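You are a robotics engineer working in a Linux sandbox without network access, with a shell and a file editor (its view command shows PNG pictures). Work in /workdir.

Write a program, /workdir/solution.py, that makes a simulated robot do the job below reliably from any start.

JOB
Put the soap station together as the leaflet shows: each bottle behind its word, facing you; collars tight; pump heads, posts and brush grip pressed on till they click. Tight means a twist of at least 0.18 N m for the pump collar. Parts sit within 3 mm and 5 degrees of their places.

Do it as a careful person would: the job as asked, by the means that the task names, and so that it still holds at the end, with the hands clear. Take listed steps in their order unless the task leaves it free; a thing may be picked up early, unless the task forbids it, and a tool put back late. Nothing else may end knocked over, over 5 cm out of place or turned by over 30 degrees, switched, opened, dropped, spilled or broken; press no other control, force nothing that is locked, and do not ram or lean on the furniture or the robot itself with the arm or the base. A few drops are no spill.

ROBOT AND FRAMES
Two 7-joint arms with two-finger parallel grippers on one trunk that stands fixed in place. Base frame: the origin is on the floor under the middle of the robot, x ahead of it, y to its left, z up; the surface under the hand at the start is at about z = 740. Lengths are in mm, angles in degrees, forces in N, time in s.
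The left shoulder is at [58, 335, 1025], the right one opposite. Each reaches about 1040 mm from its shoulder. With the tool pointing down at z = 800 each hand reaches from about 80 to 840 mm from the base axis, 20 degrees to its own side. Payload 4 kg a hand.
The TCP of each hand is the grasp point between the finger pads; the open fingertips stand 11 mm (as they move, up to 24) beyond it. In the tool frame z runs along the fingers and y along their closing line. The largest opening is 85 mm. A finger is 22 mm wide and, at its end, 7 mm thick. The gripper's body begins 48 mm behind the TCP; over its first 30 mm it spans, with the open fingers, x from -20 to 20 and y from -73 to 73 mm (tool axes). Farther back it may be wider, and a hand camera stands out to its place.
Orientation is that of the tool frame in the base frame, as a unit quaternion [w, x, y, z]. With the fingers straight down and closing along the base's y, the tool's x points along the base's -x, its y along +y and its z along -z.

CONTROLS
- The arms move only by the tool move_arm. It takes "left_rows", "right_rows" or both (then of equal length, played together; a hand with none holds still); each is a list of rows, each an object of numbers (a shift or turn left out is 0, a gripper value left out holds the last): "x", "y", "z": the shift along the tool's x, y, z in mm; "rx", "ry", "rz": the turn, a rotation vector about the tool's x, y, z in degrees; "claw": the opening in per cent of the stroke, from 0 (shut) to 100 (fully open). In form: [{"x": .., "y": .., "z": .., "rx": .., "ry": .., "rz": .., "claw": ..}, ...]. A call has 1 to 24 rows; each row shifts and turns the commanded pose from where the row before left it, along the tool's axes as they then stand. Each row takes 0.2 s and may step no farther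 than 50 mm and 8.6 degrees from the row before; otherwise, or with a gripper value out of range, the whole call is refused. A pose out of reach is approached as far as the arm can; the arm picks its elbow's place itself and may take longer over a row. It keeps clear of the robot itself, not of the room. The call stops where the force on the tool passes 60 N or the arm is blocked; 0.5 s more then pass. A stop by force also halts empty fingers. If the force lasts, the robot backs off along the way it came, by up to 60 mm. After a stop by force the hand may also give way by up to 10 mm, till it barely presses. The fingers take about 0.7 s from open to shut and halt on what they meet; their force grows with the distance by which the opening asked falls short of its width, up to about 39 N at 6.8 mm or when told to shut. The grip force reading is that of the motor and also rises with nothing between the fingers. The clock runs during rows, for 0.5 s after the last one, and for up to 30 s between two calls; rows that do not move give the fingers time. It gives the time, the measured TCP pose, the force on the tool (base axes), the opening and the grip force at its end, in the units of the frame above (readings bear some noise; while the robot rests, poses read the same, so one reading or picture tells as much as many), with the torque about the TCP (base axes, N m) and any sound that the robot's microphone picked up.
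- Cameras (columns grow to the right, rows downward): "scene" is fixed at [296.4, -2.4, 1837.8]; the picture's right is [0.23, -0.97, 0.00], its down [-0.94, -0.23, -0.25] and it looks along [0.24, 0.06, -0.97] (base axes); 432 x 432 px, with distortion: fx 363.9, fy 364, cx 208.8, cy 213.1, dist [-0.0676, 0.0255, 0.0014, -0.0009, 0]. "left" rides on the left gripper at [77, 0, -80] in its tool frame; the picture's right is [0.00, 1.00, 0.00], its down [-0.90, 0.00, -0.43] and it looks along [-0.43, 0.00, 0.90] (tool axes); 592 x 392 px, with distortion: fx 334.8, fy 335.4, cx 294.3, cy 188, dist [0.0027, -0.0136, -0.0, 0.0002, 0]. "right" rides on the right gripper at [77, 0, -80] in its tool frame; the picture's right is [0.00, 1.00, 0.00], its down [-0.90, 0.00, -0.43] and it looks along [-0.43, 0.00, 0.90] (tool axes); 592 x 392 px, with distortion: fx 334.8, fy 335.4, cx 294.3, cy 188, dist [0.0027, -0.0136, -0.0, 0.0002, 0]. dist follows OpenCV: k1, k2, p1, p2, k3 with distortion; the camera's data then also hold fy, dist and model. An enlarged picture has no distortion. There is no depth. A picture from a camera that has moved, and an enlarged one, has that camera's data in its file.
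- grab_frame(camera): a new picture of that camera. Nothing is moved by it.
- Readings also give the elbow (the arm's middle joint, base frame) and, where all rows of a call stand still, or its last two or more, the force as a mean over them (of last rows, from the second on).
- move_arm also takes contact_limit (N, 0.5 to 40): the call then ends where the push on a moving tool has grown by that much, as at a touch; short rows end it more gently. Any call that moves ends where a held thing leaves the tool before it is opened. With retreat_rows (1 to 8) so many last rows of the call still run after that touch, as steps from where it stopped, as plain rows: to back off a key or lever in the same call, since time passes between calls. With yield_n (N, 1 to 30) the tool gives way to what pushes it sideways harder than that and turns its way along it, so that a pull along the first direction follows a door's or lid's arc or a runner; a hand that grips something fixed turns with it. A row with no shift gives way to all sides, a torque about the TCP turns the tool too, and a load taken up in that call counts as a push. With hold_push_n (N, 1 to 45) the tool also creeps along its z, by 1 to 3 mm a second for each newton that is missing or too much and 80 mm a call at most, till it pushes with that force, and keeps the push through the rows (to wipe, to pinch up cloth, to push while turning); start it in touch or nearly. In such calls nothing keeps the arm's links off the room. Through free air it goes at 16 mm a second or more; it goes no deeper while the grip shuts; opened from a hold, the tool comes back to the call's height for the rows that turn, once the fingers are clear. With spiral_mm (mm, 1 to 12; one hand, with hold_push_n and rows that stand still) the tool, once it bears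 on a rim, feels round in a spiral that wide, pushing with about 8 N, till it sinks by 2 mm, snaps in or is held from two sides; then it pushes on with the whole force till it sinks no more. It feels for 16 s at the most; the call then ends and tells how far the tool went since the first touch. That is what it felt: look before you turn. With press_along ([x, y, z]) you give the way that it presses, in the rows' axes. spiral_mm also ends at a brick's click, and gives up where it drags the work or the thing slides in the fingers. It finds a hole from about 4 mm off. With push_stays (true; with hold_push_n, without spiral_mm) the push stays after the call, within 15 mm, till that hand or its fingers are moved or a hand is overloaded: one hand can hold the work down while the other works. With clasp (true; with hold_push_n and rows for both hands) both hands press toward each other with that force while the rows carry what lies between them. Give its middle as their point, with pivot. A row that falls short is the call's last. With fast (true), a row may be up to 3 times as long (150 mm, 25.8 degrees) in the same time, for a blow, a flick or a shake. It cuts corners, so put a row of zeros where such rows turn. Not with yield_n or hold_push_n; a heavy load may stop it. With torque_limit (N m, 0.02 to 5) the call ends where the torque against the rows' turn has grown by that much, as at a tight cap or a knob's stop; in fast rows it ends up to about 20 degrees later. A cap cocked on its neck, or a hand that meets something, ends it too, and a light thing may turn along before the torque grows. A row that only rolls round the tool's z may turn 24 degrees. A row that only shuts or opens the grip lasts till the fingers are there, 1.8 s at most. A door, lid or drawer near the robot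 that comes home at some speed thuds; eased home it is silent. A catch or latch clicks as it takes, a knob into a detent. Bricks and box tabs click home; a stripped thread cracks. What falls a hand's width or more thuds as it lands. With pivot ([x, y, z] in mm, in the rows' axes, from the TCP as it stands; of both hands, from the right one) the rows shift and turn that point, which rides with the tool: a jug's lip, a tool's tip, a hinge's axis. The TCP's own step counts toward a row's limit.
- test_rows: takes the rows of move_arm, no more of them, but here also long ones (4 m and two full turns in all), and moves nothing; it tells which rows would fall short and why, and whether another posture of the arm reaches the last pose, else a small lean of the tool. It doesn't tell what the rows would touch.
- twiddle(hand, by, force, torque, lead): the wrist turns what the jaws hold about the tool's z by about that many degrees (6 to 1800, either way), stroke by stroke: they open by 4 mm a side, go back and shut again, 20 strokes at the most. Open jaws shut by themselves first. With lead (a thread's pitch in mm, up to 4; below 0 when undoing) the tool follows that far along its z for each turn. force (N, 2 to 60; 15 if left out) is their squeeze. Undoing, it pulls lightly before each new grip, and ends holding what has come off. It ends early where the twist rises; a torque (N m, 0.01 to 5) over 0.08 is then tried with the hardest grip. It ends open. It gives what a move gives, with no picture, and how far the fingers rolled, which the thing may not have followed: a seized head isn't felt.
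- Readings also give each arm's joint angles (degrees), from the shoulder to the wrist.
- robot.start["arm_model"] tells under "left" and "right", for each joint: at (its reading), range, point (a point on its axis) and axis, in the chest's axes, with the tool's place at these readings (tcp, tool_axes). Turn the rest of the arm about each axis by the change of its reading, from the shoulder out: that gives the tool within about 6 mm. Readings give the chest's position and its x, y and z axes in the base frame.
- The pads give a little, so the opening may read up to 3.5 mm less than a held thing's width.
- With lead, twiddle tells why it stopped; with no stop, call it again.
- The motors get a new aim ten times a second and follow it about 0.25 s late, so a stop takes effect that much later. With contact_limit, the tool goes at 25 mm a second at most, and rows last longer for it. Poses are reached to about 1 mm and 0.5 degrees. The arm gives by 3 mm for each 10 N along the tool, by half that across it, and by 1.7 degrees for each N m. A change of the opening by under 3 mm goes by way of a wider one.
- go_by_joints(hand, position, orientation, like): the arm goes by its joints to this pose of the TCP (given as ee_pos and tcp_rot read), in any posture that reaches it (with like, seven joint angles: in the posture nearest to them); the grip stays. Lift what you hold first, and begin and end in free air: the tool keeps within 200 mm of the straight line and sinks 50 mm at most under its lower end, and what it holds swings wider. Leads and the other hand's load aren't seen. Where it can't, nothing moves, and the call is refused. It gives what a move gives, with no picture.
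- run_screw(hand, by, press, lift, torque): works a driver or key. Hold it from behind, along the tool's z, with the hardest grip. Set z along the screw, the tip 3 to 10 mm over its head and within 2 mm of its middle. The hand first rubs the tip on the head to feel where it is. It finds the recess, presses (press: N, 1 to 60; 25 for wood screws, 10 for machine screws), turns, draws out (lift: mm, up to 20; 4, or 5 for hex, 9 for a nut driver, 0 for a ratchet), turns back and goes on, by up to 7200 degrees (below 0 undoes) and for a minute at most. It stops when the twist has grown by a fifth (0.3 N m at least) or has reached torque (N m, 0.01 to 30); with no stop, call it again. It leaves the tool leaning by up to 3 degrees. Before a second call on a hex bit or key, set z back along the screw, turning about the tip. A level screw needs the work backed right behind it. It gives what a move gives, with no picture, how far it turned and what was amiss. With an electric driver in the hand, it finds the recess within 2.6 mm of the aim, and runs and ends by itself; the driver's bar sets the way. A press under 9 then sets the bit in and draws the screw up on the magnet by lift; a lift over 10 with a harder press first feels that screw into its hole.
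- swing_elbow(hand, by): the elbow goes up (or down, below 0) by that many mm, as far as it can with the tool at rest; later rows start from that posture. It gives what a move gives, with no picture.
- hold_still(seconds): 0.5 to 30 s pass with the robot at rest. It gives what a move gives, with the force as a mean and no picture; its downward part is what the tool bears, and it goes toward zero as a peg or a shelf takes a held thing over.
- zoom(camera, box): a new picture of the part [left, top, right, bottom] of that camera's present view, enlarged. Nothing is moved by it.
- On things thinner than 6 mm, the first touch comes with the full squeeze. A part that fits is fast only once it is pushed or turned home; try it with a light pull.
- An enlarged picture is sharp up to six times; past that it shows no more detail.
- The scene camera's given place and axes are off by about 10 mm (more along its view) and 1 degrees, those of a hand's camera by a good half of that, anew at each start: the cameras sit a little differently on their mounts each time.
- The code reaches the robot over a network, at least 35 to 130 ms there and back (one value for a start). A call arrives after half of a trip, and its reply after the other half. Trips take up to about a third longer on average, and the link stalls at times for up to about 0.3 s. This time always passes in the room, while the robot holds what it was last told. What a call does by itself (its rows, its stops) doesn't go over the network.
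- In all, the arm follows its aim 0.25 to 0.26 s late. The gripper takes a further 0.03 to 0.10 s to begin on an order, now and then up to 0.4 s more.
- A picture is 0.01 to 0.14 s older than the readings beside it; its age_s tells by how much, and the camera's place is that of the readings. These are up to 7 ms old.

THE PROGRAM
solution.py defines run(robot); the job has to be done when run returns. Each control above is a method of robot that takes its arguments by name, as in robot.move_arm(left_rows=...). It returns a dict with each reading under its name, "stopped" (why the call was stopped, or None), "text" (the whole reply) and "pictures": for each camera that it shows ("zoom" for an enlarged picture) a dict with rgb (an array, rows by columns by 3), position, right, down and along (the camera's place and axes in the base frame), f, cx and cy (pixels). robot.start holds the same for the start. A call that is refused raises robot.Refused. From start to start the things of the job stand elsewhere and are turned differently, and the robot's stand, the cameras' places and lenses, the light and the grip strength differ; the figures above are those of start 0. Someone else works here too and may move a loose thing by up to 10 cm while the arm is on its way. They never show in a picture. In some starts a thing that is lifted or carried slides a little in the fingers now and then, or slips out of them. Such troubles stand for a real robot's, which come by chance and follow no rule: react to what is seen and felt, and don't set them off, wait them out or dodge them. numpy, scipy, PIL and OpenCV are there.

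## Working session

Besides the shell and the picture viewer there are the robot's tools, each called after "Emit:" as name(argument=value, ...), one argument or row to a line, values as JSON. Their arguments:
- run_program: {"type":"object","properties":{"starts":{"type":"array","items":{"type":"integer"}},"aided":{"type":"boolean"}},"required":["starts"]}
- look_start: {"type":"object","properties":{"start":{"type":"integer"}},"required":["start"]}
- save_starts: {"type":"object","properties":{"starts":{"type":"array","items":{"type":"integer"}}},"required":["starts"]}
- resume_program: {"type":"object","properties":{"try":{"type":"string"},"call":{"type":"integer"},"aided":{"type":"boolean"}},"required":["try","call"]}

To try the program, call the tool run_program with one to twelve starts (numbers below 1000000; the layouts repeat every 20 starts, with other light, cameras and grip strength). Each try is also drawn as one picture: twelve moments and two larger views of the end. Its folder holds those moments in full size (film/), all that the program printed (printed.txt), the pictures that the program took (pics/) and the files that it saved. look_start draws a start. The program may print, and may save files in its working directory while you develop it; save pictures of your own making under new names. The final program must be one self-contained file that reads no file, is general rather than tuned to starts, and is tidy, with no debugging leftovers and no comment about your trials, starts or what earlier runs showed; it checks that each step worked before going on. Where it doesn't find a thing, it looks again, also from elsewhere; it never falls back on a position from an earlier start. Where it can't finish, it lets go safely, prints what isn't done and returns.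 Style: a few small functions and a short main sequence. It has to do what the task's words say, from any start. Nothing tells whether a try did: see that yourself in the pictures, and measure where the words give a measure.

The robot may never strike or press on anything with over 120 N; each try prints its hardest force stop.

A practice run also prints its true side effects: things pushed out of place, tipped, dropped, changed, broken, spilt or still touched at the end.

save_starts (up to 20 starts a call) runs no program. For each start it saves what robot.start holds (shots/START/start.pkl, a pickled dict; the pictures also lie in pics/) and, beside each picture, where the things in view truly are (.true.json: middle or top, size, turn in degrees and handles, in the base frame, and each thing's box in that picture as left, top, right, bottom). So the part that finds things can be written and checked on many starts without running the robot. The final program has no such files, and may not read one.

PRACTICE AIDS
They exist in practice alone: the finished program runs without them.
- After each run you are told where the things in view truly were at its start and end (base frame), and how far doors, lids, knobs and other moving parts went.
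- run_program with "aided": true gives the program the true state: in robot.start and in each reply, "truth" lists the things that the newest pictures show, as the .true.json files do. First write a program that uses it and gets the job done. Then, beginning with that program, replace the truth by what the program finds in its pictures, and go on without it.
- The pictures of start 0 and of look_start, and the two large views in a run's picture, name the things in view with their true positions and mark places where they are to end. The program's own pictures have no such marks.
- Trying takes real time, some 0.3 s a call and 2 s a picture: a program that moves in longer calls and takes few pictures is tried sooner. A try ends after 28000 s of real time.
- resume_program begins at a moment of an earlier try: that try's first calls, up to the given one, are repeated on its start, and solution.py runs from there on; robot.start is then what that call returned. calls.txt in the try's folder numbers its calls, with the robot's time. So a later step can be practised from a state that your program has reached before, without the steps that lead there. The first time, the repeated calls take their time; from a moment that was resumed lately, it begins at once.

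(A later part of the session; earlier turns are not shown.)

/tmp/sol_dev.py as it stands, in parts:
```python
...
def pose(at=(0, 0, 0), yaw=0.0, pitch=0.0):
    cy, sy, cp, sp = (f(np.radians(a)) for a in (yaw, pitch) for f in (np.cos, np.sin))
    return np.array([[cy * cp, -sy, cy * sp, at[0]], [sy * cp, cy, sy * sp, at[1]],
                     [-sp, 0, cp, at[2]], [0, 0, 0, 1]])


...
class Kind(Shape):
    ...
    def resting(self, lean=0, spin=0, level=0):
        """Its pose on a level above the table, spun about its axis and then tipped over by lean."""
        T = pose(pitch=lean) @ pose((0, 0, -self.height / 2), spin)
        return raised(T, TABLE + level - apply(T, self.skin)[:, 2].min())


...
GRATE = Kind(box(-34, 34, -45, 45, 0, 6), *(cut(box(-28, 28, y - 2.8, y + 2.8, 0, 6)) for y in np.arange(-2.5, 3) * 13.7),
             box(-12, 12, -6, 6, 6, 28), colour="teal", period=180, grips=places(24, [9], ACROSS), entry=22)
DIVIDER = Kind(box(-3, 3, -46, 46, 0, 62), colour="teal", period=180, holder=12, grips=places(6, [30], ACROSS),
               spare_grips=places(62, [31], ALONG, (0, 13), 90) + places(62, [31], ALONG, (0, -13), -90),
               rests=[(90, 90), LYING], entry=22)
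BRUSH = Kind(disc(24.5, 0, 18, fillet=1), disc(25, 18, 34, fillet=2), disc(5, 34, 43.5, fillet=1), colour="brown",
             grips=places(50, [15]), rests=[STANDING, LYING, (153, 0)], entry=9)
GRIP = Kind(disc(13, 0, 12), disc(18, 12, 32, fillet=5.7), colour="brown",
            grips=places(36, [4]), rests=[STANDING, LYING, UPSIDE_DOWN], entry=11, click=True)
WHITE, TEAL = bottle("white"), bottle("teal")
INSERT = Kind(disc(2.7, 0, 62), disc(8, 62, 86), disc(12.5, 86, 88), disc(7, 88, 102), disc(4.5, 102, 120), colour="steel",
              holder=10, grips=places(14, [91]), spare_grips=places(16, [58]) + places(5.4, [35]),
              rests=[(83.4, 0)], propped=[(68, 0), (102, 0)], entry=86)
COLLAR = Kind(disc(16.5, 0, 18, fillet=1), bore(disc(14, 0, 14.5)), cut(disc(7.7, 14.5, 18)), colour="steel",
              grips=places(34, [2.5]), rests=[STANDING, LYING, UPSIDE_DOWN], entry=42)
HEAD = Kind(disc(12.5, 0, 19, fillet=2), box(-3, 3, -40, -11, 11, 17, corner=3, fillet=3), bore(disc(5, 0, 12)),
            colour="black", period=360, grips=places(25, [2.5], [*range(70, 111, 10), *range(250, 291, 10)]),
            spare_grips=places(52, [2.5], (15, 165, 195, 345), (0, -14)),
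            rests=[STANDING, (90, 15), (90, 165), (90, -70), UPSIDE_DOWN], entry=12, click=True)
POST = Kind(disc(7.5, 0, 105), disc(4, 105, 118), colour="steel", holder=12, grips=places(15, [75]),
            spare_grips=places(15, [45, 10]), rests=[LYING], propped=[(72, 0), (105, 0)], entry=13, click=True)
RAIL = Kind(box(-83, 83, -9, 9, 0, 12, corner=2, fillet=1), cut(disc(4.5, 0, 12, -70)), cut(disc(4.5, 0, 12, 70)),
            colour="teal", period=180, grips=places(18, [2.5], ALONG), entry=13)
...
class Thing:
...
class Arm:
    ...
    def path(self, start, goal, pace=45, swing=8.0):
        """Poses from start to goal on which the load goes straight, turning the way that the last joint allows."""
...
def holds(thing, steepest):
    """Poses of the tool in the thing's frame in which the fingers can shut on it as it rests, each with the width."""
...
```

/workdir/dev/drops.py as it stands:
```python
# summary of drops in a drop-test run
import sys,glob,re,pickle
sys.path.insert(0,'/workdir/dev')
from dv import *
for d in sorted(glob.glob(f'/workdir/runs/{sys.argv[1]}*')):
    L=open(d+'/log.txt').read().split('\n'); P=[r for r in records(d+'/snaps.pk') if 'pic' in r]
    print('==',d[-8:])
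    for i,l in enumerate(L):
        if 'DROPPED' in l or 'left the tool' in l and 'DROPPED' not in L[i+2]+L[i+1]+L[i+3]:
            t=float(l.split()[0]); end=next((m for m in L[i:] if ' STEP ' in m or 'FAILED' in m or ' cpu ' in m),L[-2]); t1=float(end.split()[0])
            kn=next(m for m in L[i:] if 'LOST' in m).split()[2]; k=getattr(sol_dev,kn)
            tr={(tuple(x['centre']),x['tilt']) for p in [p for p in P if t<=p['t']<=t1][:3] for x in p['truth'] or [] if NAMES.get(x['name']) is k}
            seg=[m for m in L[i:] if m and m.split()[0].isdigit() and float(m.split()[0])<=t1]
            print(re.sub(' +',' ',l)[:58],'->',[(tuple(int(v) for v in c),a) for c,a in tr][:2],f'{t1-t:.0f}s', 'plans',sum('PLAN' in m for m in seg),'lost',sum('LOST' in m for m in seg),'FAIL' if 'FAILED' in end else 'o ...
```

```bash
cd /workdir && cat src/g_plan.py src/z_dev.py; V=1 python dev/lg.py 024_start160 450 490 | cut -c1-200 | head -60
```

```text
# ---------------------------------------------------------------- choosing grasps

SPARE_TAKING, SPARE_LEAVING = 16, 10


class Carry:
    """A way to move a thing: the arm, the tool's pose in the thing's frame, the width there, and the thing's last pose."""

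    def __init__(self, arm, thing, hold, width, goal):
        self.arm, self.thing, self.hold, self.width, self.goal = arm, thing, hold, width, goal


def fingertips_above(T, height, opening=40):
    """The tool's pose, raised if need be till its fingertips are at that height."""
    corners = [(side, 0, fingertip(opening)) for side in (-11, 11)]
    return raised(T, max(0, height - apply(T, corners)[:, 2].min()))


def hover(T, thing):
    return fingertips_above(T, thing.skin[:, 2].max() + 12)


def slant(T):
    """How far the tool leans from straight down; endless if the fingers close far off a level."""
    return round(180 - lean_of(T)) if abs(T[2, 1]) < 0.35 else np.inf


def pinches(T, width, thing):
    """Tell if both pads, and nothing else of the hand, meet the thing as the fingers shut to that width."""
    pad = np.array(list(itertools.product(range(-10, 11, 2), [width / 2], fingertip(width) - np.arange(1, 24, 2))))
    return (all(thing.distance(apply(T, pad * (1, side, 1))).min() < 1 for side in (1, -1))
            and all(Thing(hand(width + spare), T).gap([thing]) > 0.5 for spare in (SPARE_TAKING, 4)))


def holds(thing, steepest):
    """Poses of the tool in the thing's frame in which the fingers can shut on it as it rests, each with the width."""
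    kind, foot = thing.kind, thing.skin[:, 2].min()
    grips = kind.grips if thing.upright else [*kind.grips, *kind.spare_grips]
    for (width, place), tilt in itertools.product(grips, range(-180, 180, 15)):
        along, across = np.cos(np.radians(tilt)), np.sin(np.radians(tilt))
        rise = max(6 * along, -20 * along) + 11 * abs(across) + 2 * across ** 2
        T = thing.T @ place @ pose((0, 0, rise), pitch=180 + tilt) @ pose((0, 0, 6 - fingertip(width)))
        T = fingertips_above(T, foot + 2, width)
        if slant(T) <= steepest and pinches(T, width, thing):
            yield inv(thing.T) @ T, width


def alike(kind, goal):
    """All the poses in which the thing is as good as at the goal."""
    goals = [goal @ pose(yaw=yaw) for yaw in range(0, 360, 360 if kind.worded else kind.period or 20)]
    return goals + [T @ pose((0, 0, kind.height), pitch=180) for T in goals if kind is DIVIDER]


def ways_to_carry(bench, thing, goals, steepest=62, lifted=True):
    """The ways to take the thing to one of the goals, each with its cost and the tool's poses above both ends."""
    top, known = bench.top(thing), {}

    def cramp(T, opening):
        key = opening, *T.round(2).flat
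        if key not in known:
            open_hand = Thing(hand(opening), T)
            gap = open_hand.gap(bench.things(thing)) if open_hand.skin[:, 2].min() > TABLE + 1 else 0
            known[key] = (4 / gap) ** 2 if gap > 1.5 else np.inf
        return known[key]

    for (hold, width), arm in itertools.product(holds(thing, steepest), bench.arms):
        start = thing.T @ hold
        if arm.strain(start) == np.inf or cramp(start, width + SPARE_TAKING) == np.inf:
            continue
        for goal in goals:
            end = goal @ hold
            high = [raised(T, top + (max(hold[2, 3], 24) if lifted else 24) - T[2, 3]) for T in (start, end)]
            cost = sum(arm.strain(T) for T in (start, end, *high)) / 2 if slant(end) <= steepest else np.inf
            if cost < np.inf and cramp(end, width + SPARE_LEAVING) < np.inf:
                cost += cramp(start, width + SPARE_TAKING) + cramp(end, width + SPARE_LEAVING)
                cost += (slant(start) ** 2 + slant(end) ** 2) / 1800 + abs(arm.wind(start) - arm.wind(end)) / 600
                yield cost + 0.1 * (arm is not bench.active), Carry(arm, thing, hold, width, goal), high


def plan(bench, things, goals, steepest=62, lifted=True):
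    """The best way to carry one of the things that an arm can really follow, or None if there is none."""
    ways = sorted((way for thing in things for way in ways_to_carry(bench, thing, goals, steepest, lifted)), key=lambda way: way[0])
    for arm in dict.fromkeys(carry.arm for _, carry, _ in ways):
        bench.use(arm)
        for cost, carry, high in [way for way in ways if way[1].arm is arm][:8]:
            start, end = carry.thing.T @ carry.hold, carry.goal @ carry.hold
            route = bench.route(arm, start)
            if arm.can_follow([route[0], route[-1], start, *([*high, end] if lifted else [end, high[1]])]):
                log("PLAN", kind_name(carry.thing.kind), arm.side, cost, "tilts", slant(start), slant(end), "winds", arm.wind(start), arm.wind(end), "to", end[:3, 3], lean_of(carry.goal))
                return carry
    return None


def free_places(bench, thing, rest, near, keep_off):
    """For a few free spots of the table, the nearest first: the poses in which the thing may rest there."""
    points = np.c_[bench.spots.real, bench.spots.imag, np.full(len(bench.spots), TABLE + 4)]
    room = clearance(points, [*bench.things(thing), *keep_off], 200)
    spots = bench.spots[room > norm(apply(rest, thing.kind.skin)[:, :2], axis=1).max() + 25]
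    for _ in range(6):
        if len(spots):
            spot = spots[abs(spots - near[:2, 3] @ (1, 1j)).argmin()]
            yield [pose((spot.real, spot.imag, 0), yaw_of(near) + turn) @ rest for turn in range(0, 360, 30)]
            spots = spots[abs(spots - spot) > 60]


def plan_aside(bench, thing, near, keep_off=(), onward=()):
    """A way to put the thing on a free spot from which it can be carried to one of the onward poses, or None.

    It gets its best rest if that can be done; else the next one, at a spot from which a better one can be reached.
    """
    useful = []
    for rest in thing.kind.rests:
        onward = list(useful) or onward
        for goals in free_places(bench, thing, thing.kind.resting(*rest), near, keep_off):
            goals = [goal for goal in goals if not onward or any(ways_to_carry(bench, Thing(thing.kind, goal), onward))]
            useful += goals
            carry = plan(bench, [thing], goals)
            if carry:
                return carry
    return None


def plan_turn(bench):
    """The poses through which the base is slid to turn it round, and the ground that it covers on the way."""
    start, yaw = bench.base.T[:3, 3], yaw_of(bench.base.T)
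    skins = [(thing.skin, 100 if thing in bench.fixed or thing.kind.holder else 1) for thing in bench.things(bench.base)]
    ways = []
    for shift in itertools.product(range(-200, 1, 20), range(-80, 81, 20), [0]):
        pivot, home = start + shift, start + np.multiply(shift, min(1, 40 / max(1, norm(shift))))
        ground = [Thing(TURNING_CIRCLE, pose(pivot))]
        ground += [Thing(FOOTPRINT, T) for T in (pose((pivot + start) / 2, yaw), pose(home, -90))]
        cost = sum(weight for skin, weight in skins if clearance(skin, ground).min() < 8)
        ways.append((cost + norm(shift) / 100 + 100 * (home[0] > 690), [pose(pivot, yaw), pose(pivot, -90), pose(home, -90)], ground))
    cost, poses, ground = min(ways, key=lambda way: way[0])
    log("turn", cost, poses[0][:3, 3] - start)
    if cost >= 100:
        raise Unfinished("there is no room to turn the base")
    return poses, ground


import pickle, time
np.set_printoptions(precision=1, suppress=True, linewidth=200)
_LOG = open('log.txt', 'w'); _SN = []; _S = dict(t=0, truth=None, tag='')
def log(*a): print(f"{_S['t']:4.0f}", *[f'{x:.2f}' if isinstance(x, float) else x for x in a], file=_LOG, flush=True)
def kind_name(k): return next(n for n, v in globals().items() if v is k)
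def log_reply(arm, r):
    _S['t'] = r['t']; s = arm.side
    extra = [l for l in r['text'].split('\n') if not l.startswith(('t:', 'right_', 'left_', 'chest', 'left joints', 'right joints'))]
    log('   ', s[0], arm.T[:3, 3], 'F', np.array(r[s + '_force']), 'w', arm.opening, 'j', np.round(arm.joints).astype(int), extra or '')
def log_picture(arm, pic):
    _SN.append(dict(tag=_S['tag'], side=arm.side, pic=pic, T=arm.T.copy(), w=arm.opening, truth=_S['truth'], cal=arm.camera_error.copy(), t=_S['t']))
    with open('snaps.pk', 'ab') as f: pickle.dump(_SN[-1], f)
    log('picture', len(_SN) - 1)
_N = {'soap station base': BASE, 'sponge grate': GRATE, 'sponge divider': DIVIDER, 'brush head': BRUSH, 'brush grip': GRIP, 'white soap bottle': WHITE, 'teal soap bottle': TEAL, 'pump insert': INSERT, 'pump collar': COLLAR, 'pump head': HEAD, 'rail post': POST, 'cloth rail': RAIL}
def log_fit(tag, thing, share):
    k = thing.kind; c = apply(thing.T, (0, -14.6 * (k is HEAD), k.height / 2))
    tr = [t for s in (_SN if tag == 'survey' else _SN[-1:]) for t in s['truth'] or [] if _N.get(t['name']) is k]
    t = min(tr, key=lambda t: norm(c - t['centre'])) if tr else None
    log('FIT', tag, kind_name(k), f'{share:.2f}', c, f'yaw {yaw_of(thing.T):.1f} tilt {np.degrees(np.arccos(np.clip(thing.T[2, 2], -1, 1))):.1f}', *(['| off', c - t['centre'], 'true yaw', t['yaw'], 'tilt', t['tilt']] if t else []))
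    with open('snaps.pk', 'ab') as f: pickle.dump(dict(fit=tag, kind=kind_name(k), T=thing.T.copy(), share=share, n=len(_SN) - 1), f)
class _Spy:
    def __init__(s, r): s.r = r; s.start = r.start; s.Refused = r.Refused
    def __getattr__(s, n):
        def f(**kw):
            r = getattr(s.r, n)(**kw)
            if n == 'grab_frame': _S['truth'] = r.get('truth')
            return r
        return f
_run = run
def run(robot):
    t0 = time.process_time(); _run(_Spy(robot)); log('cpu', time.process_time() - t0)
450 l [389.3 568.9 1052.6] F [0.2 -0.3 0.7] w 85.20 j [17 31 85 91 -31 87 -36]
450 move [390. 570. 1050.] err [-0.9 -0.9 -2.6 0.2 0. -0.1]
450 test right 11 every row is in reach
450 PLAN HEAD right 2.92 tilts 60 30 winds 130.66 144.82 to [439.3 -17.9 765.8] 0.00
454 r [480.1 3.9 937.6] F [0.9 0.2 0.2] w 68.10 j [2 38 -10 111 -78 54 142]
454 move [476.4 3.1 938.1] err [-0. 3.7 1. 0.5 -0.1 -0.1]
456 r [477.7 5.5 796.8] F [-0.4 -0.5 0.4] w 68.10 j [1 57 -12 111 -89 49 166]
456 move [476.4 3.1 797.5] err [0.6 1.2 2.4 0.4 0.2 -0.1]
456 picture 53
456 FIT refit HEAD 0.63 [476.1 20.2 748.8] yaw -92.1 tilt 90.0 | off [-0.9 0.2 -0.2] true yaw -8.00 tilt 89
457 r [476.4 6.4 790.5] F [0.5 -0.1 -0.4] w 68.10 j [1 58 -12 112 -91 49 168]
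457 move [476.1 3.8 791.5] err [0.4 0.2 2.7 0.3 -0. -0. ]
458 r [476.2 3.8 790.8] F [-0.6 -0.4 -0.8] w 68.10 j [1 58 -12 112 -91 49 168]
458 move [476.1 3.8 791.5] err [-0.6 0.1 0.3 0.3 -0. -0. ]
460 r [475.1 3.7 761.4] F [0.2 -0.2 0.4] w 68.10 j [1 62 -12 111 -93 49 172]
460 move [476.1 3.8 761.5] err [-0.2 -1. -0.1 -0.1 0. 0.1]
461 r [475.7 3.6 761.9] F [0.4 -0.9 1.8] w 25.60 j [1 62 -12 111 -93 49 172]
462 r [475.4 3.9 761.4] F [-0.3 0.3 0.7] w 36.20 j [1 62 -12 111 -94 49 173]
463 r [475.9 2. 799.2] F [-0.1 0.1 -0.8] w 36.20 j [0 57 -12 113 -91 49 168]
463 move [475.6 3.8 797.5] err [0.6 0.4 -2.4 -0.2 0.1 0.2]
463 LOST HEAD
465 r [475.4 2.2 939.8] F [0.6 0.3 0.4] w 36.20 j [0 37 -12 113 -79 52 143]
465 move [475.6 3.6 938. ] err [0.8 -0.2 -2.1 -0.2 0. 0.2]
469 r [390. -569.7 1049.4] F [-1.1 -0.1 -0.7] w 36.20 j [-20 14 22 90 -6 77 55]
469 move [390. -570. 1050.] err [0.1 -0.3 0.6 0.2 0.3 0.1]
475 l [433.8 214.4 985.4] F [-0.4 0.7 0.1] w 85.20 j [48 17 40 102 -12 66 74]
478 l [457.6 26.3 972.9] F [-0.3 0. 0. ] w 85.20 j [46 29 14 82 -7 70 144]
478 move [455.5 26.4 970.2] err [-2.2 -0.3 -2.7 -0. 0. -0.1]
478 picture 54
482 l [509. -1. 973.8] F [0.2 0.1 0.8] w 85.20 j [56 41 41 68 -26 80 42]
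482 move [507.9 -1.5 970.2] err [0.2 -1.2 -3.6 -0.5 -0.1 -0.1]
482 picture 55
486 l [512.1 57.3 972.9] F [0.1 -0.3 0.1] w 85.20 j [65 45 68 77 -42 84 -54]
486 move [511. 57.8 970.2] err [0.2 1.2 -2.7 -0.2 0.2 -0.1]
486 picture 56
486 FIT again 0.60 0 HEAD 0.39 [476. 23.7 748.8] yaw -96.1 tilt 90.0 | off [11. -9.3 -0.2] true yaw -30.00 tilt 89
486 FIT again 0.60 0.06 HEAD 0.42 [475.4 23.5 746.6] yaw -96.9 tilt 83.1 | off [10.4 -9.5 -2.4] true yaw -30.00 tilt 89
486 FIT again 0.43 0 HEAD 0.82 [464.9 33.1 748.8] yaw -113.2 tilt 90.0 | off [-0.1 0.1 -0.2] true yaw -30.00 tilt 89
486 FIT again 0.43 0.06 HEAD 0.81 [464.9 33.1 749. ] yaw -113.3 tilt 89.1 | off [-0.1 0.1 -0. ] true yaw -30.00 tilt 89
486 FIT again 0.43 0 HEAD 0.41 [481.5 30.5 766.1] yaw 149.7 tilt 90.0 | off [16.5 -2.5 17.1] true yaw -30.00 tilt 89
486 FIT again 0.43 0.06 HEAD 0.43 [481.2 30.7 763.8] yaw 149.9 tilt 87.8 | off [16.2 -2.3 14.8] true yaw -30.00 tilt 89
486 FIT again 0.38 0 HEAD 0.43 [629. -20. 760.8] yaw 3.9 tilt 90.0 | off [164. -53. 11.8] true yaw -30.00 tilt 89
486 FIT again 0.38 0.06 HEAD 0.47 [629.2 -20.1 760.3] yaw 2.1 tilt 86.8 | off [164.2 -53.1 11.3] true yaw -30.00 tilt 89
486 FIT again 0.37 0 HEAD 0.60 [584. 155. 782.8] yaw 90.8 tilt 90.0 | off [119. 122. 33.8] true yaw -30.00 tilt 89
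486 FIT again 0.37 0.06 HEAD 0.63 [584.2 154.9 782.8] yaw 90.6 tilt 90.9 | off [119.2 121.9 33.8] true yaw -30.00 tilt 89
486 FIT again 0.37 0 HEAD 0.38 [647. 150.5 761.5] yaw 5.2 tilt 0.0 | off [182. 117.5 12.5] true yaw -30.00 tilt 89
486 FIT again 0.37 0.06 HEAD 0.46 [648.2 151.6 759.5] yaw 5.6 tilt 0.0 | off [183.2 118.6 10.5] true yaw -30.00 tilt 89
486 FIT again 0.36 0 HEAD 0.49 [627.3 170.8 760.8] yaw -105.9 tilt 90.0 | off [162.3 137.8 11.8] true yaw -30.00 tilt 89
486 FIT again 0.36 0.06 HEAD 0.50 [626.7 169.8 762.3] yaw -105.1 tilt 91.0 | off [161.7 136.8 13.3] true yaw -30.00 tilt 89
486 FIT again 0.36 0 HEAD 0.50 [648.2 136.2 760.8] yaw 170.3 tilt 90.0 | off [183.2 103.2 11.8] true yaw -30.00 tilt 89
486 FIT again 0.36 0.06 HEAD 0.67 [648.9 135.5 759.8] yaw 170.5 tilt 83.6 | off [183.9 102.5 10.8] true yaw -30.00 tilt 89
486 FIT again 0.35 0 HEAD 0.65 [595.5 163.8 760.8] yaw 102.6 tilt 90.0 | off [130.5 130.8 11.8] true yaw -30.00 tilt 89
486 FIT again 0.35 0.06 HEAD 0.60 [594.7 159.7 765.9] yaw 102.1 tilt 96.5 | off [129.7 126.7 16.9] true yaw -30.00 tilt 89
486 FAILED HANDS pump head I find no way to take a part and put it down anew
```

```bash
cd /workdir && python dev/drops.py 023 | cut -c1-220 | head -60; cat dev/xspoil.py
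```

```text
== start140
 312 DROPPED TEAL [465.3 99.5 758.4] 0.18 -> [((468, 114, 795), 0)] 83s plans 1 lost 1 ok
 480 DROPPED INSERT [567.3 6. 885. ] 0.91 -> [((610, -88, 836), 0), ((572, 51, 775), 99)] 44s plans 1 lost 1 FAIL
 701 DROPPED HEAD [ 507. -125.2 820.1] 0.51 -> [((519, -23, 749), 0), ((425, 346, 749), 0)] 56s plans 2 lost 1 ok
 823 DROPPED POST [ 717. -122.1 757.9] 0.56 -> [((675, 168, 833), 0), ((714, -142, 799), 0)] 58s plans 1 lost 1 ok
== start141
 183 DROPPED DIVIDER [537.9 44.1 804.4] 0.93 -> [((544, 53, 781), 99)] 31s plans 1 lost 1 FAIL
 243 DROPPED BRUSH [344.3 1.8 758. ] 0.26 -> [((334, 0, 762), 0)] 59s plans 1 lost 1 ok
 446 DROPPED INSERT [525.3 336.6 859.4] 0.07 -> [((490, 339, 749), 83), ((563, 307, 810), 0)] 76s plans 1 lost 1 ok
 600 DROPPED COLLAR [ 499. -107. 919.4] 0.90 -> [((691, 215, 749), 0), ((490, -105, 783), 0)] 202s plans 3 lost 2 ok
 652 DROPPED COLLAR [617.7 105.1 810.9] 0.49 -> [((658, 123, 757), 144), ((490, -105, 783), 0)] 150s plans 2 lost 1 ok
 965 DROPPED HEAD [410.3 177.1 757.6] 0.12 -> [((415, 238, 749), 180), ((439, 97, 749), 0)] 1112s plans 11 lost 12 FAIL
1902 DROPPED HEAD [457.8 -70.1 860.4] 0.62 -> [((442, 274, 749), 180), ((470, -51, 749), 89)] 175s plans 2 lost 3 FAIL
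2128 DROPPED POST [643.8 -15.5 798.8] 0.80 -> [((646, -34, 799), 0), ((491, -308, 811), 0)] 82s plans 1 lost 1 ok
== start142
 426 DROPPED INSERT [599.2 -52.7 796.8] 0.56 -> [((617, -115, 749), 83), ((651, 260, 810), 0)] 108s plans 2 lost 2 FAIL
 488 DROPPED INSERT [582.7 -55.4 798.7] 0.50 -> [((589, -296, 750), 83), ((617, -115, 749), 83)] 46s plans 1 lost 1 FAIL
 788 DROPPED POST [ 611.7 -137.1 790.1] 0.68 -> [((486, -302, 811), 0), ((614, -85, 770), 66)] 118s plans 2 lost 2 ok
 840 DROPPED POST [587.9 101.4 811.2] 0.93 -> [((596, 86, 799), 0), ((614, -85, 770), 66)] 66s plans 1 lost 1 ok
== start145
 132 DROPPED GRATE [ 472. -194. 797.] 0.62 -> [((459, -216, 754), 0)] 59s plans 2 lost 1 ok
 292 DROPPED GRIP [463.3 -81. 757.3] 0.14 -> [((464, -87, 756), 0)] 65s plans 2 lost 1 ok
 378 DROPPED WHITE [348.3 204.1 784. ] 0.38 -> [((375, 317, 766), 90)] 208s plans 5 lost 3 ok
 608 r [ 482.2 -184.6 886.4] F [ 0.3 0.7 -0.1] w 0.20 j [  -> [((465, -177, 795), 0)] 71s plans 1 lost 1 ok
 711 DROPPED INSERT [472.5 -89.6 757.1] 0.63 -> [((615, 181, 810), 0), ((480, -106, 749), 83)] 153s plans 3 lost 2 ok
 772 DROPPED INSERT [ 521.4 -134.6 870.2] 0.87 -> [((517, -177, 749), 83), ((447, -63, 749), 83)] 92s plans 2 lost 1 ok
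1104 DROPPED COLLAR [481.2 230.8 759.1] 0.36 -> [((577, -165, 858), 0), ((489, 243, 749), 0)] 143s plans 3 lost 1 ok
1306 DROPPED HEAD [382. 10.7 757.9] 0.29 -> [((377, 31, 749), 0), ((564, -164, 894), 0)] 60s plans 1 lost 1 ok
1395 DROPPED POST [ 613.9 -280.9 790.1] 0.22 -> [((604, -363, 811), 0), ((612, -291, 811), 0)] 63s plans 2 lost 1 ok
== start147
 159 DROPPED DIVIDER [617.8 -69.7 799. ] 0.55 -> [((623, -59, 777), 90)] 29s plans 1 lost 1 FAIL
 218 DROPPED BRUSH [464.8 -21.2 755.5] 0.47 -> [((462, -39, 762), 0)] 62s plans 1 lost 1 ok
 316 DROPPED GRIP [447.9 -46.2 757.3] 0.54 -> [((442, -53, 756), 0)] 61s plans 2 lost 1 ok
1250 l [470.9 318.2 975.2] F [ 0.3 -0.6 0.3] w 0.00 j [-21 -> [((484, 293, 795), 0)] 321s plans 3 lost 4 FAIL
1623 DROPPED TEAL [558.3 -39. 798.9] 0.76 -> [((448, 37, 774), 90)] 33s plans 1 lost 1 FAIL
1695 DROPPED POST [ 600.8 -399.2 789.4] 0.07 -> [((552, -381, 756), 101), ((622, -353, 811), 0)] 104s plans 3 lost 2 ok
1739 DROPPED POST [ 604.9 -291.7 790.6] 0.26 -> [((605, -317, 811), 0), ((552, -380, 756), 101)] 60s plans 2 lost 1 ok
1907 r [ 539.9 -305. 866.1] F [ 0.1 0. -0.1] w 0.10 j [ -8 -> [((497, -295, 748), 90), ((669, 137, 833), 0)] 56s plans 1 lost 1 ok
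== start150
 380 DROPPED INSERT [640.9 -13.7 758.1] 0.67 -> [((555, 330, 810), 0), ((648, 1, 749), 83)] 80s plans 1 lost 1 ok
 713 DROPPED POST [ 578.1 -276.7 816.4] 0.13 -> [((549, -258, 811), 0), ((487, -273, 757), 102)] 116s plans 3 lost 2 ok
 770 DROPPED POST [593.7 119.5 799. ] 0.94 -> [((603, 95, 799), 0), ((486, -273, 757), 102)] 59s plans 2 lost 1 ok
1043 DROPPED RAIL [426.7 54.1 834.3] 0.60 -> [((413, 44, 746), 0)] 20s plans 0 lost 1 FAIL


# recovery test: lay parts over on purpose, then recover them
_rng = np.random.default_rng(int(time.time() * 1000) % 100000)
def spoil(bench, t, lean):
    near = pose((_rng.uniform(380, 480), _rng.uniform(-250, 250), TABLE))
    rest = t.kind.resting(20) if t.kind is DIVIDER else t.kind.resting(lean, -90 if t.kind is HEAD else 0)
    pts = np.c_[bench.spots.real, bench.spots.imag, np.full(len(bench.spots), TABLE + 4)]
    keep = bench.spots; room = clearance(pts, bench.things(t), 200); bench.spots = keep[room > min(room.max() - 12, 95)]
    G = list(free_places(bench, t, raised(rest, 6), near, ())); bench.spots = keep
    for goals in G:
        c = plan(bench, [t], goals)
        if c: break
    take(bench, c); bench.travel(c.arm, c.goal @ inv(c.arm.held)); c.arm.load = None; c.arm.grip(c.width + 22); c.arm.move(raised(c.arm.aim, 70), 20)
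    log('DROPPED', kind_name(t.kind), t.T[:3, 3], float(lean)); log('LOST', kind_name(t.kind)); bench.missing.add(t)
    return True
def stand(bench, t):
    if t.upright: return True
    put_aside(bench, plan_aside(bench, t, pose((430, 0, TABLE))))
def assemble(bench, todo):
    survey(bench); face_base(bench); done = set()
    for name, kind, seat in list(todo):
        if kind not in (GRATE, DIVIDER, BRUSH, GRIP, HEAD, COLLAR) or kind is COLLAR and name[0] == 'H': continue
        log("STEP", name); t = next(t for t in bench.loose if t.kind is kind and t not in done); done.add(t)
        try:
            if kind is not GRATE: persist(bench, spoil, t, _rng.choice([90, 120]) if kind is not HEAD else 90 if name[0] == 'H' else 120)
            persist(bench, stand, t) if kind in (HEAD, COLLAR) else persist(bench, mount, kind, seat)
        except (Unfinished, AttributeError) as e:
            log('FAILED', name, e); print('FAILED', name, e); bench.missing.clear()
    todo.clear()
```

```bash
cd /workdir && cat src/c_see.py src/d_find.py
```

```text
# ---------------------------------------------------------------- seeing

# Ranges of log(R/G), log(G/B) and log(G), each counted from the table's own colour.
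COLOURS = {"table": ((-0.07, 0.07), (-0.07, 0.07), (-0.35, 0.3)),
           "teal": ((-9, -0.55), (-0.45, -0.15), (-2, 1)),
           "grey": ((-0.38, -0.22), (-0.36, -0.22), (-1.2, 0.05)),
           "white": ((-0.3, -0.15), (-0.32, -0.15), (0.2, 2)),
           "steel": ((-0.3, -0.14), (-0.33, -0.16), (-0.15, 2)),
           "cream": ((-0.27, -0.14), (-0.19, -0.06), (0.25, 2)),
           "black": ((-0.33, -0.15), (-0.35, -0.15), (-9, -0.4)),
           "brown": ((-0.08, 0.3), (-0.18, 0.03), (-1.6, -0.35))}


def camera_pose(picture):
    T = pose(picture["position"])
    T[:3, :3] = Rotation.from_matrix(np.c_[picture["right"], picture["down"], picture["along"]]).as_matrix()
    return T


class View:
    """A hand camera's picture without distortion. The fingers are masked out."""

    def __init__(self, picture, arm):
        self.arm, self.tool, self.told = arm, arm.T, camera_pose(picture)
        self.K = np.array([[picture["f"], 0, picture["cx"]], [0, picture.get("fy", picture["f"]), picture["cy"]], [0, 0, 1]])
        size = picture["rgb"].shape[1::-1]
        maps = cv2.initUndistortRectifyMap(self.K, np.array(picture.get("dist", [0.0] * 5)), None, self.K, size, cv2.CV_32FC1)
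        rgb = cv2.remap(picture["rgb"].astype(np.float32), *maps, cv2.INTER_CUBIC, borderMode=cv2.BORDER_REPLICATE)
        self.image = np.log(cv2.GaussianBlur(rgb, (0, 0), 0.7).clip(0) + 20)
        self.free = self.beside(Thing(Shape(*fingers(arm.opening)), arm.T), 4)
        self.free[[0, 1, -2, -1]] = self.free[:, [0, 1, -2, -1]] = 0
        red, green, blue = np.log(cv2.GaussianBlur(rgb, (0, 0), 1).clip(0) + 4).transpose(2, 0, 1)
        wooden = (abs(red - green - 0.24) < 0.14) & (abs(green - blue - 0.3) < 0.14) & (green > 4.2)
        self.tones = [tone - np.median(tone[wooden] if wooden.any() else tone) for tone in (red - green, green - blue, green)]

    @property
    def T(self):
        return self.told @ self.arm.camera_error

    def project(self, points):
        q = apply(inv(self.T), points) @ self.K.T
        return q[..., :2] / q[..., 2:].clip(1)

    @staticmethod
    def read(image, pixels):
        return cv2.remap(image, np.float32(pixels), None, cv2.INTER_LINEAR)

    def colour(self, name):
        outside = [np.maximum(low - tone, tone - high) / margin
                   for tone, (low, high), margin in zip(self.tones, COLOURS[name], (0.08, 0.08, 0.2))]
        return (1 - np.max(outside, axis=0)).clip(0, 1)

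    def beside(self, thing, margin):
        """A mask of the pixels that lie farther than margin from the thing."""
        mask = np.ones(self.image.shape[:2], np.float32)
        for stack in thing.kind.hoops:
            corners = self.project(apply(thing.T, stack.reshape(-1, 3))).clip(-9000, 9000)
            cv2.fillConvexPoly(mask, cv2.convexHull(corners.round().astype(np.int32)), 0)
        return cv2.erode(mask, np.ones((2 * margin + 1,) * 2))

    def level_edges(self):
        """How clear an edge is at each pixel, as a vector at twice its angle on a level plane."""
        image = cv2.GaussianBlur(self.image, (0, 0), 350 / (self.T[2, 3] - TABLE))
        across, down = (cv2.Sobel(image, -1, *order, scale=1 / 8) for order in ((1, 0), (0, 1)))
        rows, columns = np.indices(image.shape[:2], np.float32)[..., None]
        plane = np.complex64(self.K @ self.T[:2, :3].T @ (1, 1j))
        doubled = ((across * (plane[0] - columns * plane[2]) + down * (plane[1] - rows * plane[2])) ** 2).sum(2)
        strength = (across ** 2 + down ** 2).sum(2)
        return doubled / (abs(doubled) + 1e-6) * strength / (strength + 0.001)

    def shows(self, points, things):
        """Which points lie in the picture with neither a finger nor one of the things before them."""
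        seen = self.read(self.free, self.project(points)[None])[0] > 0.99
        seen[seen] = unhidden(points[seen], self.T[:3, 3], things)
        return seen

    def snap(self, T, points, directions, reach):
        """Seek an edge across the model's at each point; give the points with one, its pixel and its normal."""
        pixels = self.project(apply(T, points))
        along = self.project(apply(T, points + 0.2 * directions)) - pixels
        normal = along[:, ::-1] * (1, -1) / norm(along, axis=1, keepdims=True).clip(1e-9)
        offsets = np.arange(-reach - 1, reach + 1.1, 0.5)
        track = pixels[:, None] + offsets[:, None] * normal[:, None]
        strip = sum(self.read(self.image, track + side * normal[:, None, ::-1] * (1, -1)) for side in (-1.5, 0, 1.5)) / 3
        slope = norm(strip[:, 2:] - strip[:, :-2], axis=2) * (self.read(self.free, track)[:, 1:-1] > 0.99)
        before, peak, after = slope[:, :-2], slope[:, 1:-1], slope[:, 2:]
        merit = (peak > np.maximum(before, after)) * (peak > 0.025) * np.sqrt(peak) * np.exp(-(offsets[2:-2] / reach) ** 2)
        best = np.arange(len(points)), merit.argmax(1)
        bend = (before + after - 2 * peak)[best].clip(None, -1e-6)
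        shift = offsets[2:-2][best[1]] + 0.25 * (before - after)[best] / bend
        found = merit[best] > 0
        return points[found], (pixels + shift[:, None] * normal)[found], normal[found]


def unhidden(points, eye, things):
    """March from each point to the eye and tell which ways pass through nothing."""
    rays = (eye - points) / norm(eye - points, axis=1, keepdims=True)
    gone, free = np.full(len(points), 1.0), np.ones(len(points), bool)
    for _ in range(24):
        going = np.flatnonzero(free & (gone < 220))
        if not len(going):
            break
        gap = clearance(points[going] + gone[going, None] * rays[going], things)
        free[going] = gap > -0.25
        gone[going] += np.maximum(gap, 1 + gone[going] / 8)
    return free


def visible_edges(thing, view, others):
    """The thing's edges that the view can show, in the thing's own frame."""
    points, directions = thing.kind.edges(apply(inv(thing.T), view.T[:3, 3]))
    seen = view.shows(apply(thing.T, points), [thing, *others])
    seen &= apply(thing.T, points)[:, 2] > TABLE - 3
    return points[seen], directions[seen]


FLAT, STILL = (20, 20, 0, 0, 0, 10), (1, 1, 0, 0, 0, 1)


def robust_solve(misses, x, scale):
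    """Gauss-Newton steps that keep both the misses and x small; far misses count little."""
    for _ in range(4):
        now = misses(x)
        slopes = np.array([misses(x + step) - now for step in 1e-4 * np.eye(len(x))]) / 1e-4
        weighted = slopes / (1 + (now / scale) ** 2)
        x = x - np.linalg.solve(weighted @ slopes.T + 4 * np.eye(len(x)), weighted @ now + 4 * x)
    return x


def fit(thing, views, others=(), reach=8, freedom=FLAT, frame=None, calibrate=False):
    """Move the thing till its edges lie on those in the views; return the share that do, or nan if it is hidden.

    freedom: how far it may have shifted and turned along the axes of frame (the room's, at the thing, if left out).
    With calibrate, the error of the camera's mount is found along with it.
    """
    start, error = thing.T, views[0].arm.camera_error
    frame = pose(start[:3, 3]) if frame is None else frame
    spread = np.r_[freedom, (10, 10, 10, 1, 1, 1) if calibrate else ()]

    def misses(x):
        thing.T = frame @ nudge(x[:6] * spread[:6]) @ inv(frame) @ start
        if calibrate:
            views[0].arm.camera_error = error @ nudge(x[6:] * spread[6:])
        return np.concatenate([((view.project(apply(thing.T, points)) - pixels) * normal).sum(1)
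                               for view, points, pixels, normal in matches])

    x = np.zeros(len(spread))
    for turn, width in enumerate(np.geomspace(reach, 2, 4 if reach < 12 else 6)):
        if turn % 2 == 0:
            edges = [(view, *visible_edges(thing, view, others)) for view in views]
            if sum(len(points) for _, points, _ in edges) < 20:
                return np.nan
        matches = [(view, *view.snap(thing.T, points, directions, width)) for view, points, directions in edges if len(points)]
        if sum(len(match[1]) for match in matches) < 12:
            return 0.0
        x = robust_solve(misses, x, width / 4)
        share = (abs(misses(x)) < 1).sum() / sum(len(points) for _, points, _ in edges)
    return share


class Mosaic:
    """Views laid over each other on level planes, where only what lies at that height agrees."""

    CELL = 2.0

    def __init__(self, views, low, high):
        self.views, self.low = views, complex(*low)
        self.size = tuple(int(n) for n in (np.array(high) - low) / self.CELL)
        self.masks = [view.free for view in views]
        self.edges = [view.level_edges() for view in views]

    def explain(self, thing):
        """Leave the thing's pixels out from now on."""
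        self.masks = [mask * view.beside(thing, 2) for mask, view in zip(self.masks, self.views)]

    def layers(self, heights, colour):
        """At each height: the share of views that show the colour, and their mean edge."""
        stacks = [np.dstack([np.ones_like(mask), view.colour(colour), edges.real, edges.imag]) * mask[..., None]
                  for view, mask, edges in zip(self.views, self.masks, self.edges)]
        for z in heights:
            plane = np.array([[self.CELL, 0, self.low.real], [0, self.CELL, self.low.imag], [0, 0, z], [0, 0, 1]])
            total = sum(cv2.warpPerspective(stack, view.K @ inv(view.T)[:3] @ plane, self.size, flags=cv2.INTER_LINEAR | cv2.WARP_INVERSE_MAP)
                        for view, stack in zip(self.views, stacks))
            total /= total[..., :1] + 0.3
            yield total[..., 1].copy(), total[..., 2] + 1j * total[..., 3]

    def offsets(self, shifts):
        """Shifts, given as x + iy, as steps through a flattened layer."""
        return (np.round(shifts.imag / self.CELL) * self.size[0] + np.round(shifts.real / self.CELL)).astype(np.int32)

    def spots(self, cells):
        return self.low + self.CELL * (cells % self.size[0] + 1j * (cells // self.size[0]))

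    def search(self, kind, rest, area=True):
        """Scores and poses, best first, for a thing that stands or lies as rest does but for its place and yaw."""
        rims, inward, heights = top_rims(Thing(kind, rest))
        levels, counts = np.unique(heights, return_counts=True)
        layers = list(self.layers(levels, "cream" if kind is BRUSH and lean_of(rest) > 135 else kind.colour))
        width, least = (45, 0.6) if kind.radius > 100 else (9, 0.12)
        likely = (cv2.blur(layers[counts.argmax()][0], (width, width)) > least) & area
        cells = np.flatnonzero(likely).astype(np.int32)
        yaws = np.arange(0, 360 if lean_of(rest) > 30 else kind.period or 1, max(2, 200 / kind.span))
        scores = np.zeros((len(yaws), len(cells)))
        for score, turn in zip(scores, np.exp(1j * np.radians(yaws))):
            coloured = edged = 0
            for z, (share, edges) in zip(levels, layers):
                rim, normal = rims[heights == z] * turn, inward[heights == z] * turn
                coloured += share.take(self.offsets(rim + 2.5 * normal)[:, None] + cells, mode="clip").sum(0)
                edged += (np.complex64(normal.conj() ** 2) @ edges.take(self.offsets(rim)[:, None] + cells, mode="clip")).real
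            score[:] = coloured * edged / len(rims) ** 2
        best, spots, found = scores.max(0), self.spots(cells), []
        while len(found) < 8 and best.max(initial=0) > 0.05:
            k = best.argmax()
            found.append((best[k], pose((spots[k].real, spots[k].imag, 0), yaws[scores[:, k].argmax()]) @ rest))
            best[abs(spots - spots[k]) < 20] = 0
        return found

    def table(self):
        """The share of views that show bare table, and a mask of the table with all that stands in its midst."""
        share = next(self.layers([TABLE], "table"))[0]
        bare = cv2.morphologyEx(np.uint8(share > 0.35), cv2.MORPH_OPEN, np.ones((5, 5)))
        return share, cv2.morphologyEx(np.pad(bare, 50), cv2.MORPH_CLOSE, np.ones((91, 91)))[50:-50, 50:-50] > 0


def top_rims(thing):
    """Up to some 80 points of the outlines seen from above and their inward normals, both as x + iy, and their heights."""
    eye = thing.T[:3, 3] + (0, 0, 3000)
    points, directions = thing.kind.edges(apply(inv(thing.T), eye))
    points, directions = apply(thing.T, points), directions @ thing.T[:3, :3].T
    keep = unhidden(points, eye, [thing]) & (abs(directions[:, 2]) < 0.5) & (thing.distance(points + (0, 0, 8)) > 0.7)
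    keep = np.random.default_rng(0).permutation(np.flatnonzero(keep))[:80]
    points, normals = points[keep], np.cross((0, 0, 1), directions[keep])
    normals *= np.sign(thing.distance(points - normals - (0, 0, 1)) - thing.distance(points + normals - (0, 0, 1)))[:, None]
    return points[:, :2] @ (1, 1j), normals[:, :2] @ (1, 1j), 2 * np.round(points[:, 2] / 2)


def lettering(bottle, views, others):
    """How the band with the word stands out on the bottle's front, in the best view of it; nan if none shows it."""
    strips = [[(x, -26, z) for x in range(-19, 20, 2)] for z in (46, 48, 50, 58, 60, 62, 70, 72, 74)]
    points, best, mark = apply(bottle.T, strips), 250, np.nan
    for view in views:
        pixels = view.project(points)
        area = cv2.contourArea(np.float32(pixels[[0, 0, -1, -1], [0, -1, -1, 0]]))
        if area > best and view.shows(points.reshape(-1, 3), [bottle, *others]).all():
            below, band, above = view.read(view.image, pixels)[..., 0].reshape(3, 3, -1).mean(1)
            best, mark = area, abs(np.median(band - (below + above) / 2))
    return mark
```

```bash
cd /workdir && for s in 160 161 166 168; do echo == $s; python dev/lg.py 024_start$s 2>/dev/null | grep -E 'HEAD|FAILED' | grep -vE 'again|survey|found|hand' | cut -c1-190 | head -16; done; ls runs/024_start160/; grep -i 'pump head' runs/024_start160/*.txt | head -5 | cut -c1-300
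```

```text
== 160
318 FAILED brush head 'NoneType' object has no attribute 'arm'
318 FAILED brush grip 'NoneType' object has no attribute 'arm'
318 FAILED DISHES collar 'NoneType' object has no attribute 'arm'
318 FAILED DISHES pump head 'NoneType' object has no attribute 'arm'
341 PLAN HEAD right 2.80 tilts 45 46 winds 45.62 64.72 to [423. -82.7 770.5] 90.00
352 FIT refit HEAD 0.93 [429.1 -165.8 749.5] yaw 78.7 tilt 0.0 | off [0.1 0.2 0.5] true yaw 79.00 tilt 0
366 DROPPED HEAD [448.1 -94.7 758. ] 90.00
366 LOST HEAD
378 PLAN HEAD right 0.41 tilts 0 0 winds 239.93 129.88 to [476.5 14. 762.9] 90.00
395 FIT refit HEAD 0.58 [461.2 -52.1 748.8] yaw 157.0 tilt 90.0 | off [0.2 0.9 -0.2] true yaw -121.00 tilt 89
450 PLAN HEAD right 2.92 tilts 60 30 winds 130.66 144.82 to [439.3 -17.9 765.8] 0.00
456 FIT refit HEAD 0.63 [476.1 20.2 748.8] yaw -92.1 tilt 90.0 | off [-0.9 0.2 -0.2] true yaw -8.00 tilt 89
463 LOST HEAD
486 FAILED HANDS pump head I find no way to take a part and put it down anew
== 161
464 FAILED brush grip 'NoneType' object has no attribute 'arm'
464 FAILED DISHES collar 'NoneType' object has no attribute 'arm'
464 FAILED DISHES pump head 'NoneType' object has no attribute 'arm'
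464 FAILED HANDS pump head 'NoneType' object has no attribute 'arm'
== 166
306 FAILED brush head 'NoneType' object has no attribute 'arm'
306 FAILED brush grip 'NoneType' object has no attribute 'arm'
412 FAILED DISHES pump head 'NoneType' object has no attribute 'arm'
412 FAILED HANDS pump head 'NoneType' object has no attribute 'arm'
== 168
342 FAILED brush head 'NoneType' object has no attribute 'arm'
1095 FAILED brush grip it didn't work in several tries
1209 FAILED DISHES pump head 'NoneType' object has no attribute 'arm'
1209 FAILED HANDS pump head 'NoneType' object has no attribute 'arm'
calls.txt
film
film.png
log.txt
pics
printed.txt
snaps.pk
solution.py
runs/024_start160/log.txt: 318 STEP DISHES pump head
runs/024_start160/log.txt: 318 FAILED DISHES pump head 'NoneType' object has no attribute 'arm'
runs/024_start160/log.txt: 318 STEP HANDS pump head
runs/024_start160/log.txt: 486 FAILED HANDS pump head I find no way to take a part and put it down anew
runs/024_start160/printed.txt:FAILED DISHES pump head 'NoneType' object has no attribute 'arm'
```

```bash
cd /workdir && cat dev/sub.py && cat dev/t13.py && cat > /tmp/cnt.py <<'E'
import sys; sys.path.insert(0,'/workdir'); import os; os.chdir('/tmp')
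import importlib, solution as S
for n in 'BASE GRATE DIVIDER BRUSH GRIP WHITE INSERT COLLAR HEAD POST RAIL'.split():
    k=getattr(S,n); print(n,[(r,len(list(S.holds(S.Thing(k,S.pose((500,0,0))@k.resting(*r)),62)))) for r in [(0,0),*k.rests[(k.rests[0]==(0,0)):],*k.propped]])
E
python /tmp/cnt.py
```

```text
def sub(f,a,b):
    f='/workdir/src/'+f; s=open(f).read(); assert s.count(a)==1,(f,a,s.count(a)); open(f,'w').write(s.replace(a,b))
def tail(f,marker,new):
    f='/workdir/src/'+f; s=open(f).read(); open(f,'w').write(s[:s.index(marker)]+new)
def func(f,name,new,indent=''):
    """replace def/class `name` by new"""
    import re
    f='/workdir/src/'+f; s=open(f).read()
    m=re.search(r'^'+indent+r'(def|class) '+name+r'\b.*?(?=^\n*'+(indent+r'(def |@)|^\n*' if indent else '')+r'[^\s]|\Z)',s[:] ,re.S|re.M)
    i=m.start(); body=s[i:].split('\n'); n=1
    while n<len(body) and (not body[n].strip() or body[n].startswith(indent+' ')): n+=1
    while not body[n-1].strip(): n-=1
    open(f,'w').write(s[:i]+new.strip('\n')+'\n'+'\n'.join(body[n:]))
# offline planner test with fallen parts: t13.py seed n
import sys; sys.path.insert(0,'/workdir/dev')
from t5 import *
out=[]
def lg(*a):
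    if a[0]=='PLAN': out.append(f"{a[2][0]}{a[5]:.0f},{a[6]:.0f}>{a[-1]:.0f}/{a[3]:.1f}")
sol_dev.log=lg
rng=np.random.default_rng(int(sys.argv[1]))
for n in range(int(sys.argv[2])):
    k=rng.choice([0,1,2,5,6,7,8,10,11,12,14,15,17,18]); b=make(k); out.clear()
    while True:
        i=rng.integers(15)
        if STEPS[i][1] not in (RAIL,GRATE) and (len(sys.argv)<4 or kind_name(STEPS[i][1]) in sys.argv[3:]): break
    for name,kind,seat in STEPS[:i]:
        t=next(t for t in b.loose if t.kind is kind); t.T=seat_pose(b,seat)[0]; b.loose.remove(t); b.mounted.append(t)
    name,kind,seat=STEPS[i]; t=next(t for t in b.loose if t.kind is kind)
    R=[r for r in kind.rests if r not in((0,0),(90,90),(90,-70))]; lean=R[rng.integers(len(R))]; a=t.T[:2,3]; g=seat_pose(b,seat)[0][:2,3]
    while True:
        p=a+(g-a)*rng.random()+rng.normal(0,50,2); t.T=pose((*p,0),rng.uniform(0,360))@kind.resting(*lean)
        if t.gap(b.things(t))>1 and p[0]<b.fixed[-1].T[0,3]: break
    desc=f'{k} {name} lean {lean} at {p.round()} yaw {yaw_of(t.T):.0f} gap {t.gap(b.things(t)):.0f}'; t0=time.time()
    try:
        for m in range(5):
            goal=seat_pose(b,seat)[0]; c=plan(b,[t]*bool(t.upright or kind.holder),alike(kind,goal))
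            if c: break
            c=plan_aside(b,t,pose((430,goal[1,3]/2,0)),onward=alike(kind,goal))
            if not c: raise Unfinished()
            t.T=c.goal
        else: out.append('LOOP')
    except Unfinished as e: out.append('FAIL')
    print(desc,f'{time.time()-t0:.0f}s',*out,flush=True)
BASE [((0, 0), 14)]
GRATE [((0, 0), 18)]
DIVIDER [((0, 0), 18), ((90, 90), 42), ((90, 0), 36)]
BRUSH [((0, 0), 162), ((90, 0), 54), ((153, 0), 60)]
GRIP [((0, 0), 162), ((90, 0), 54), ((180, 0), 162)]
WHITE [((0, 0), 36), ((90, 0), 40), ((90, 20), 40), ((90, -20), 40)]
INSERT [((0, 0), 162), ((83.4, 0), 66), ((68, 0), 66), ((102, 0), 40)]
COLLAR [((0, 0), 162), ((90, 0), 54), ((180, 0), 162)]
HEAD [((0, 0), 90), ((90, 15), 6), ((90, 165), 6), ((90, -70), 50), ((180, 0), 106)]
POST [((0, 0), 162), ((90, 0), 90), ((72, 0), 138), ((105, 0), 130)]
RAIL [((0, 0), 18)]
```

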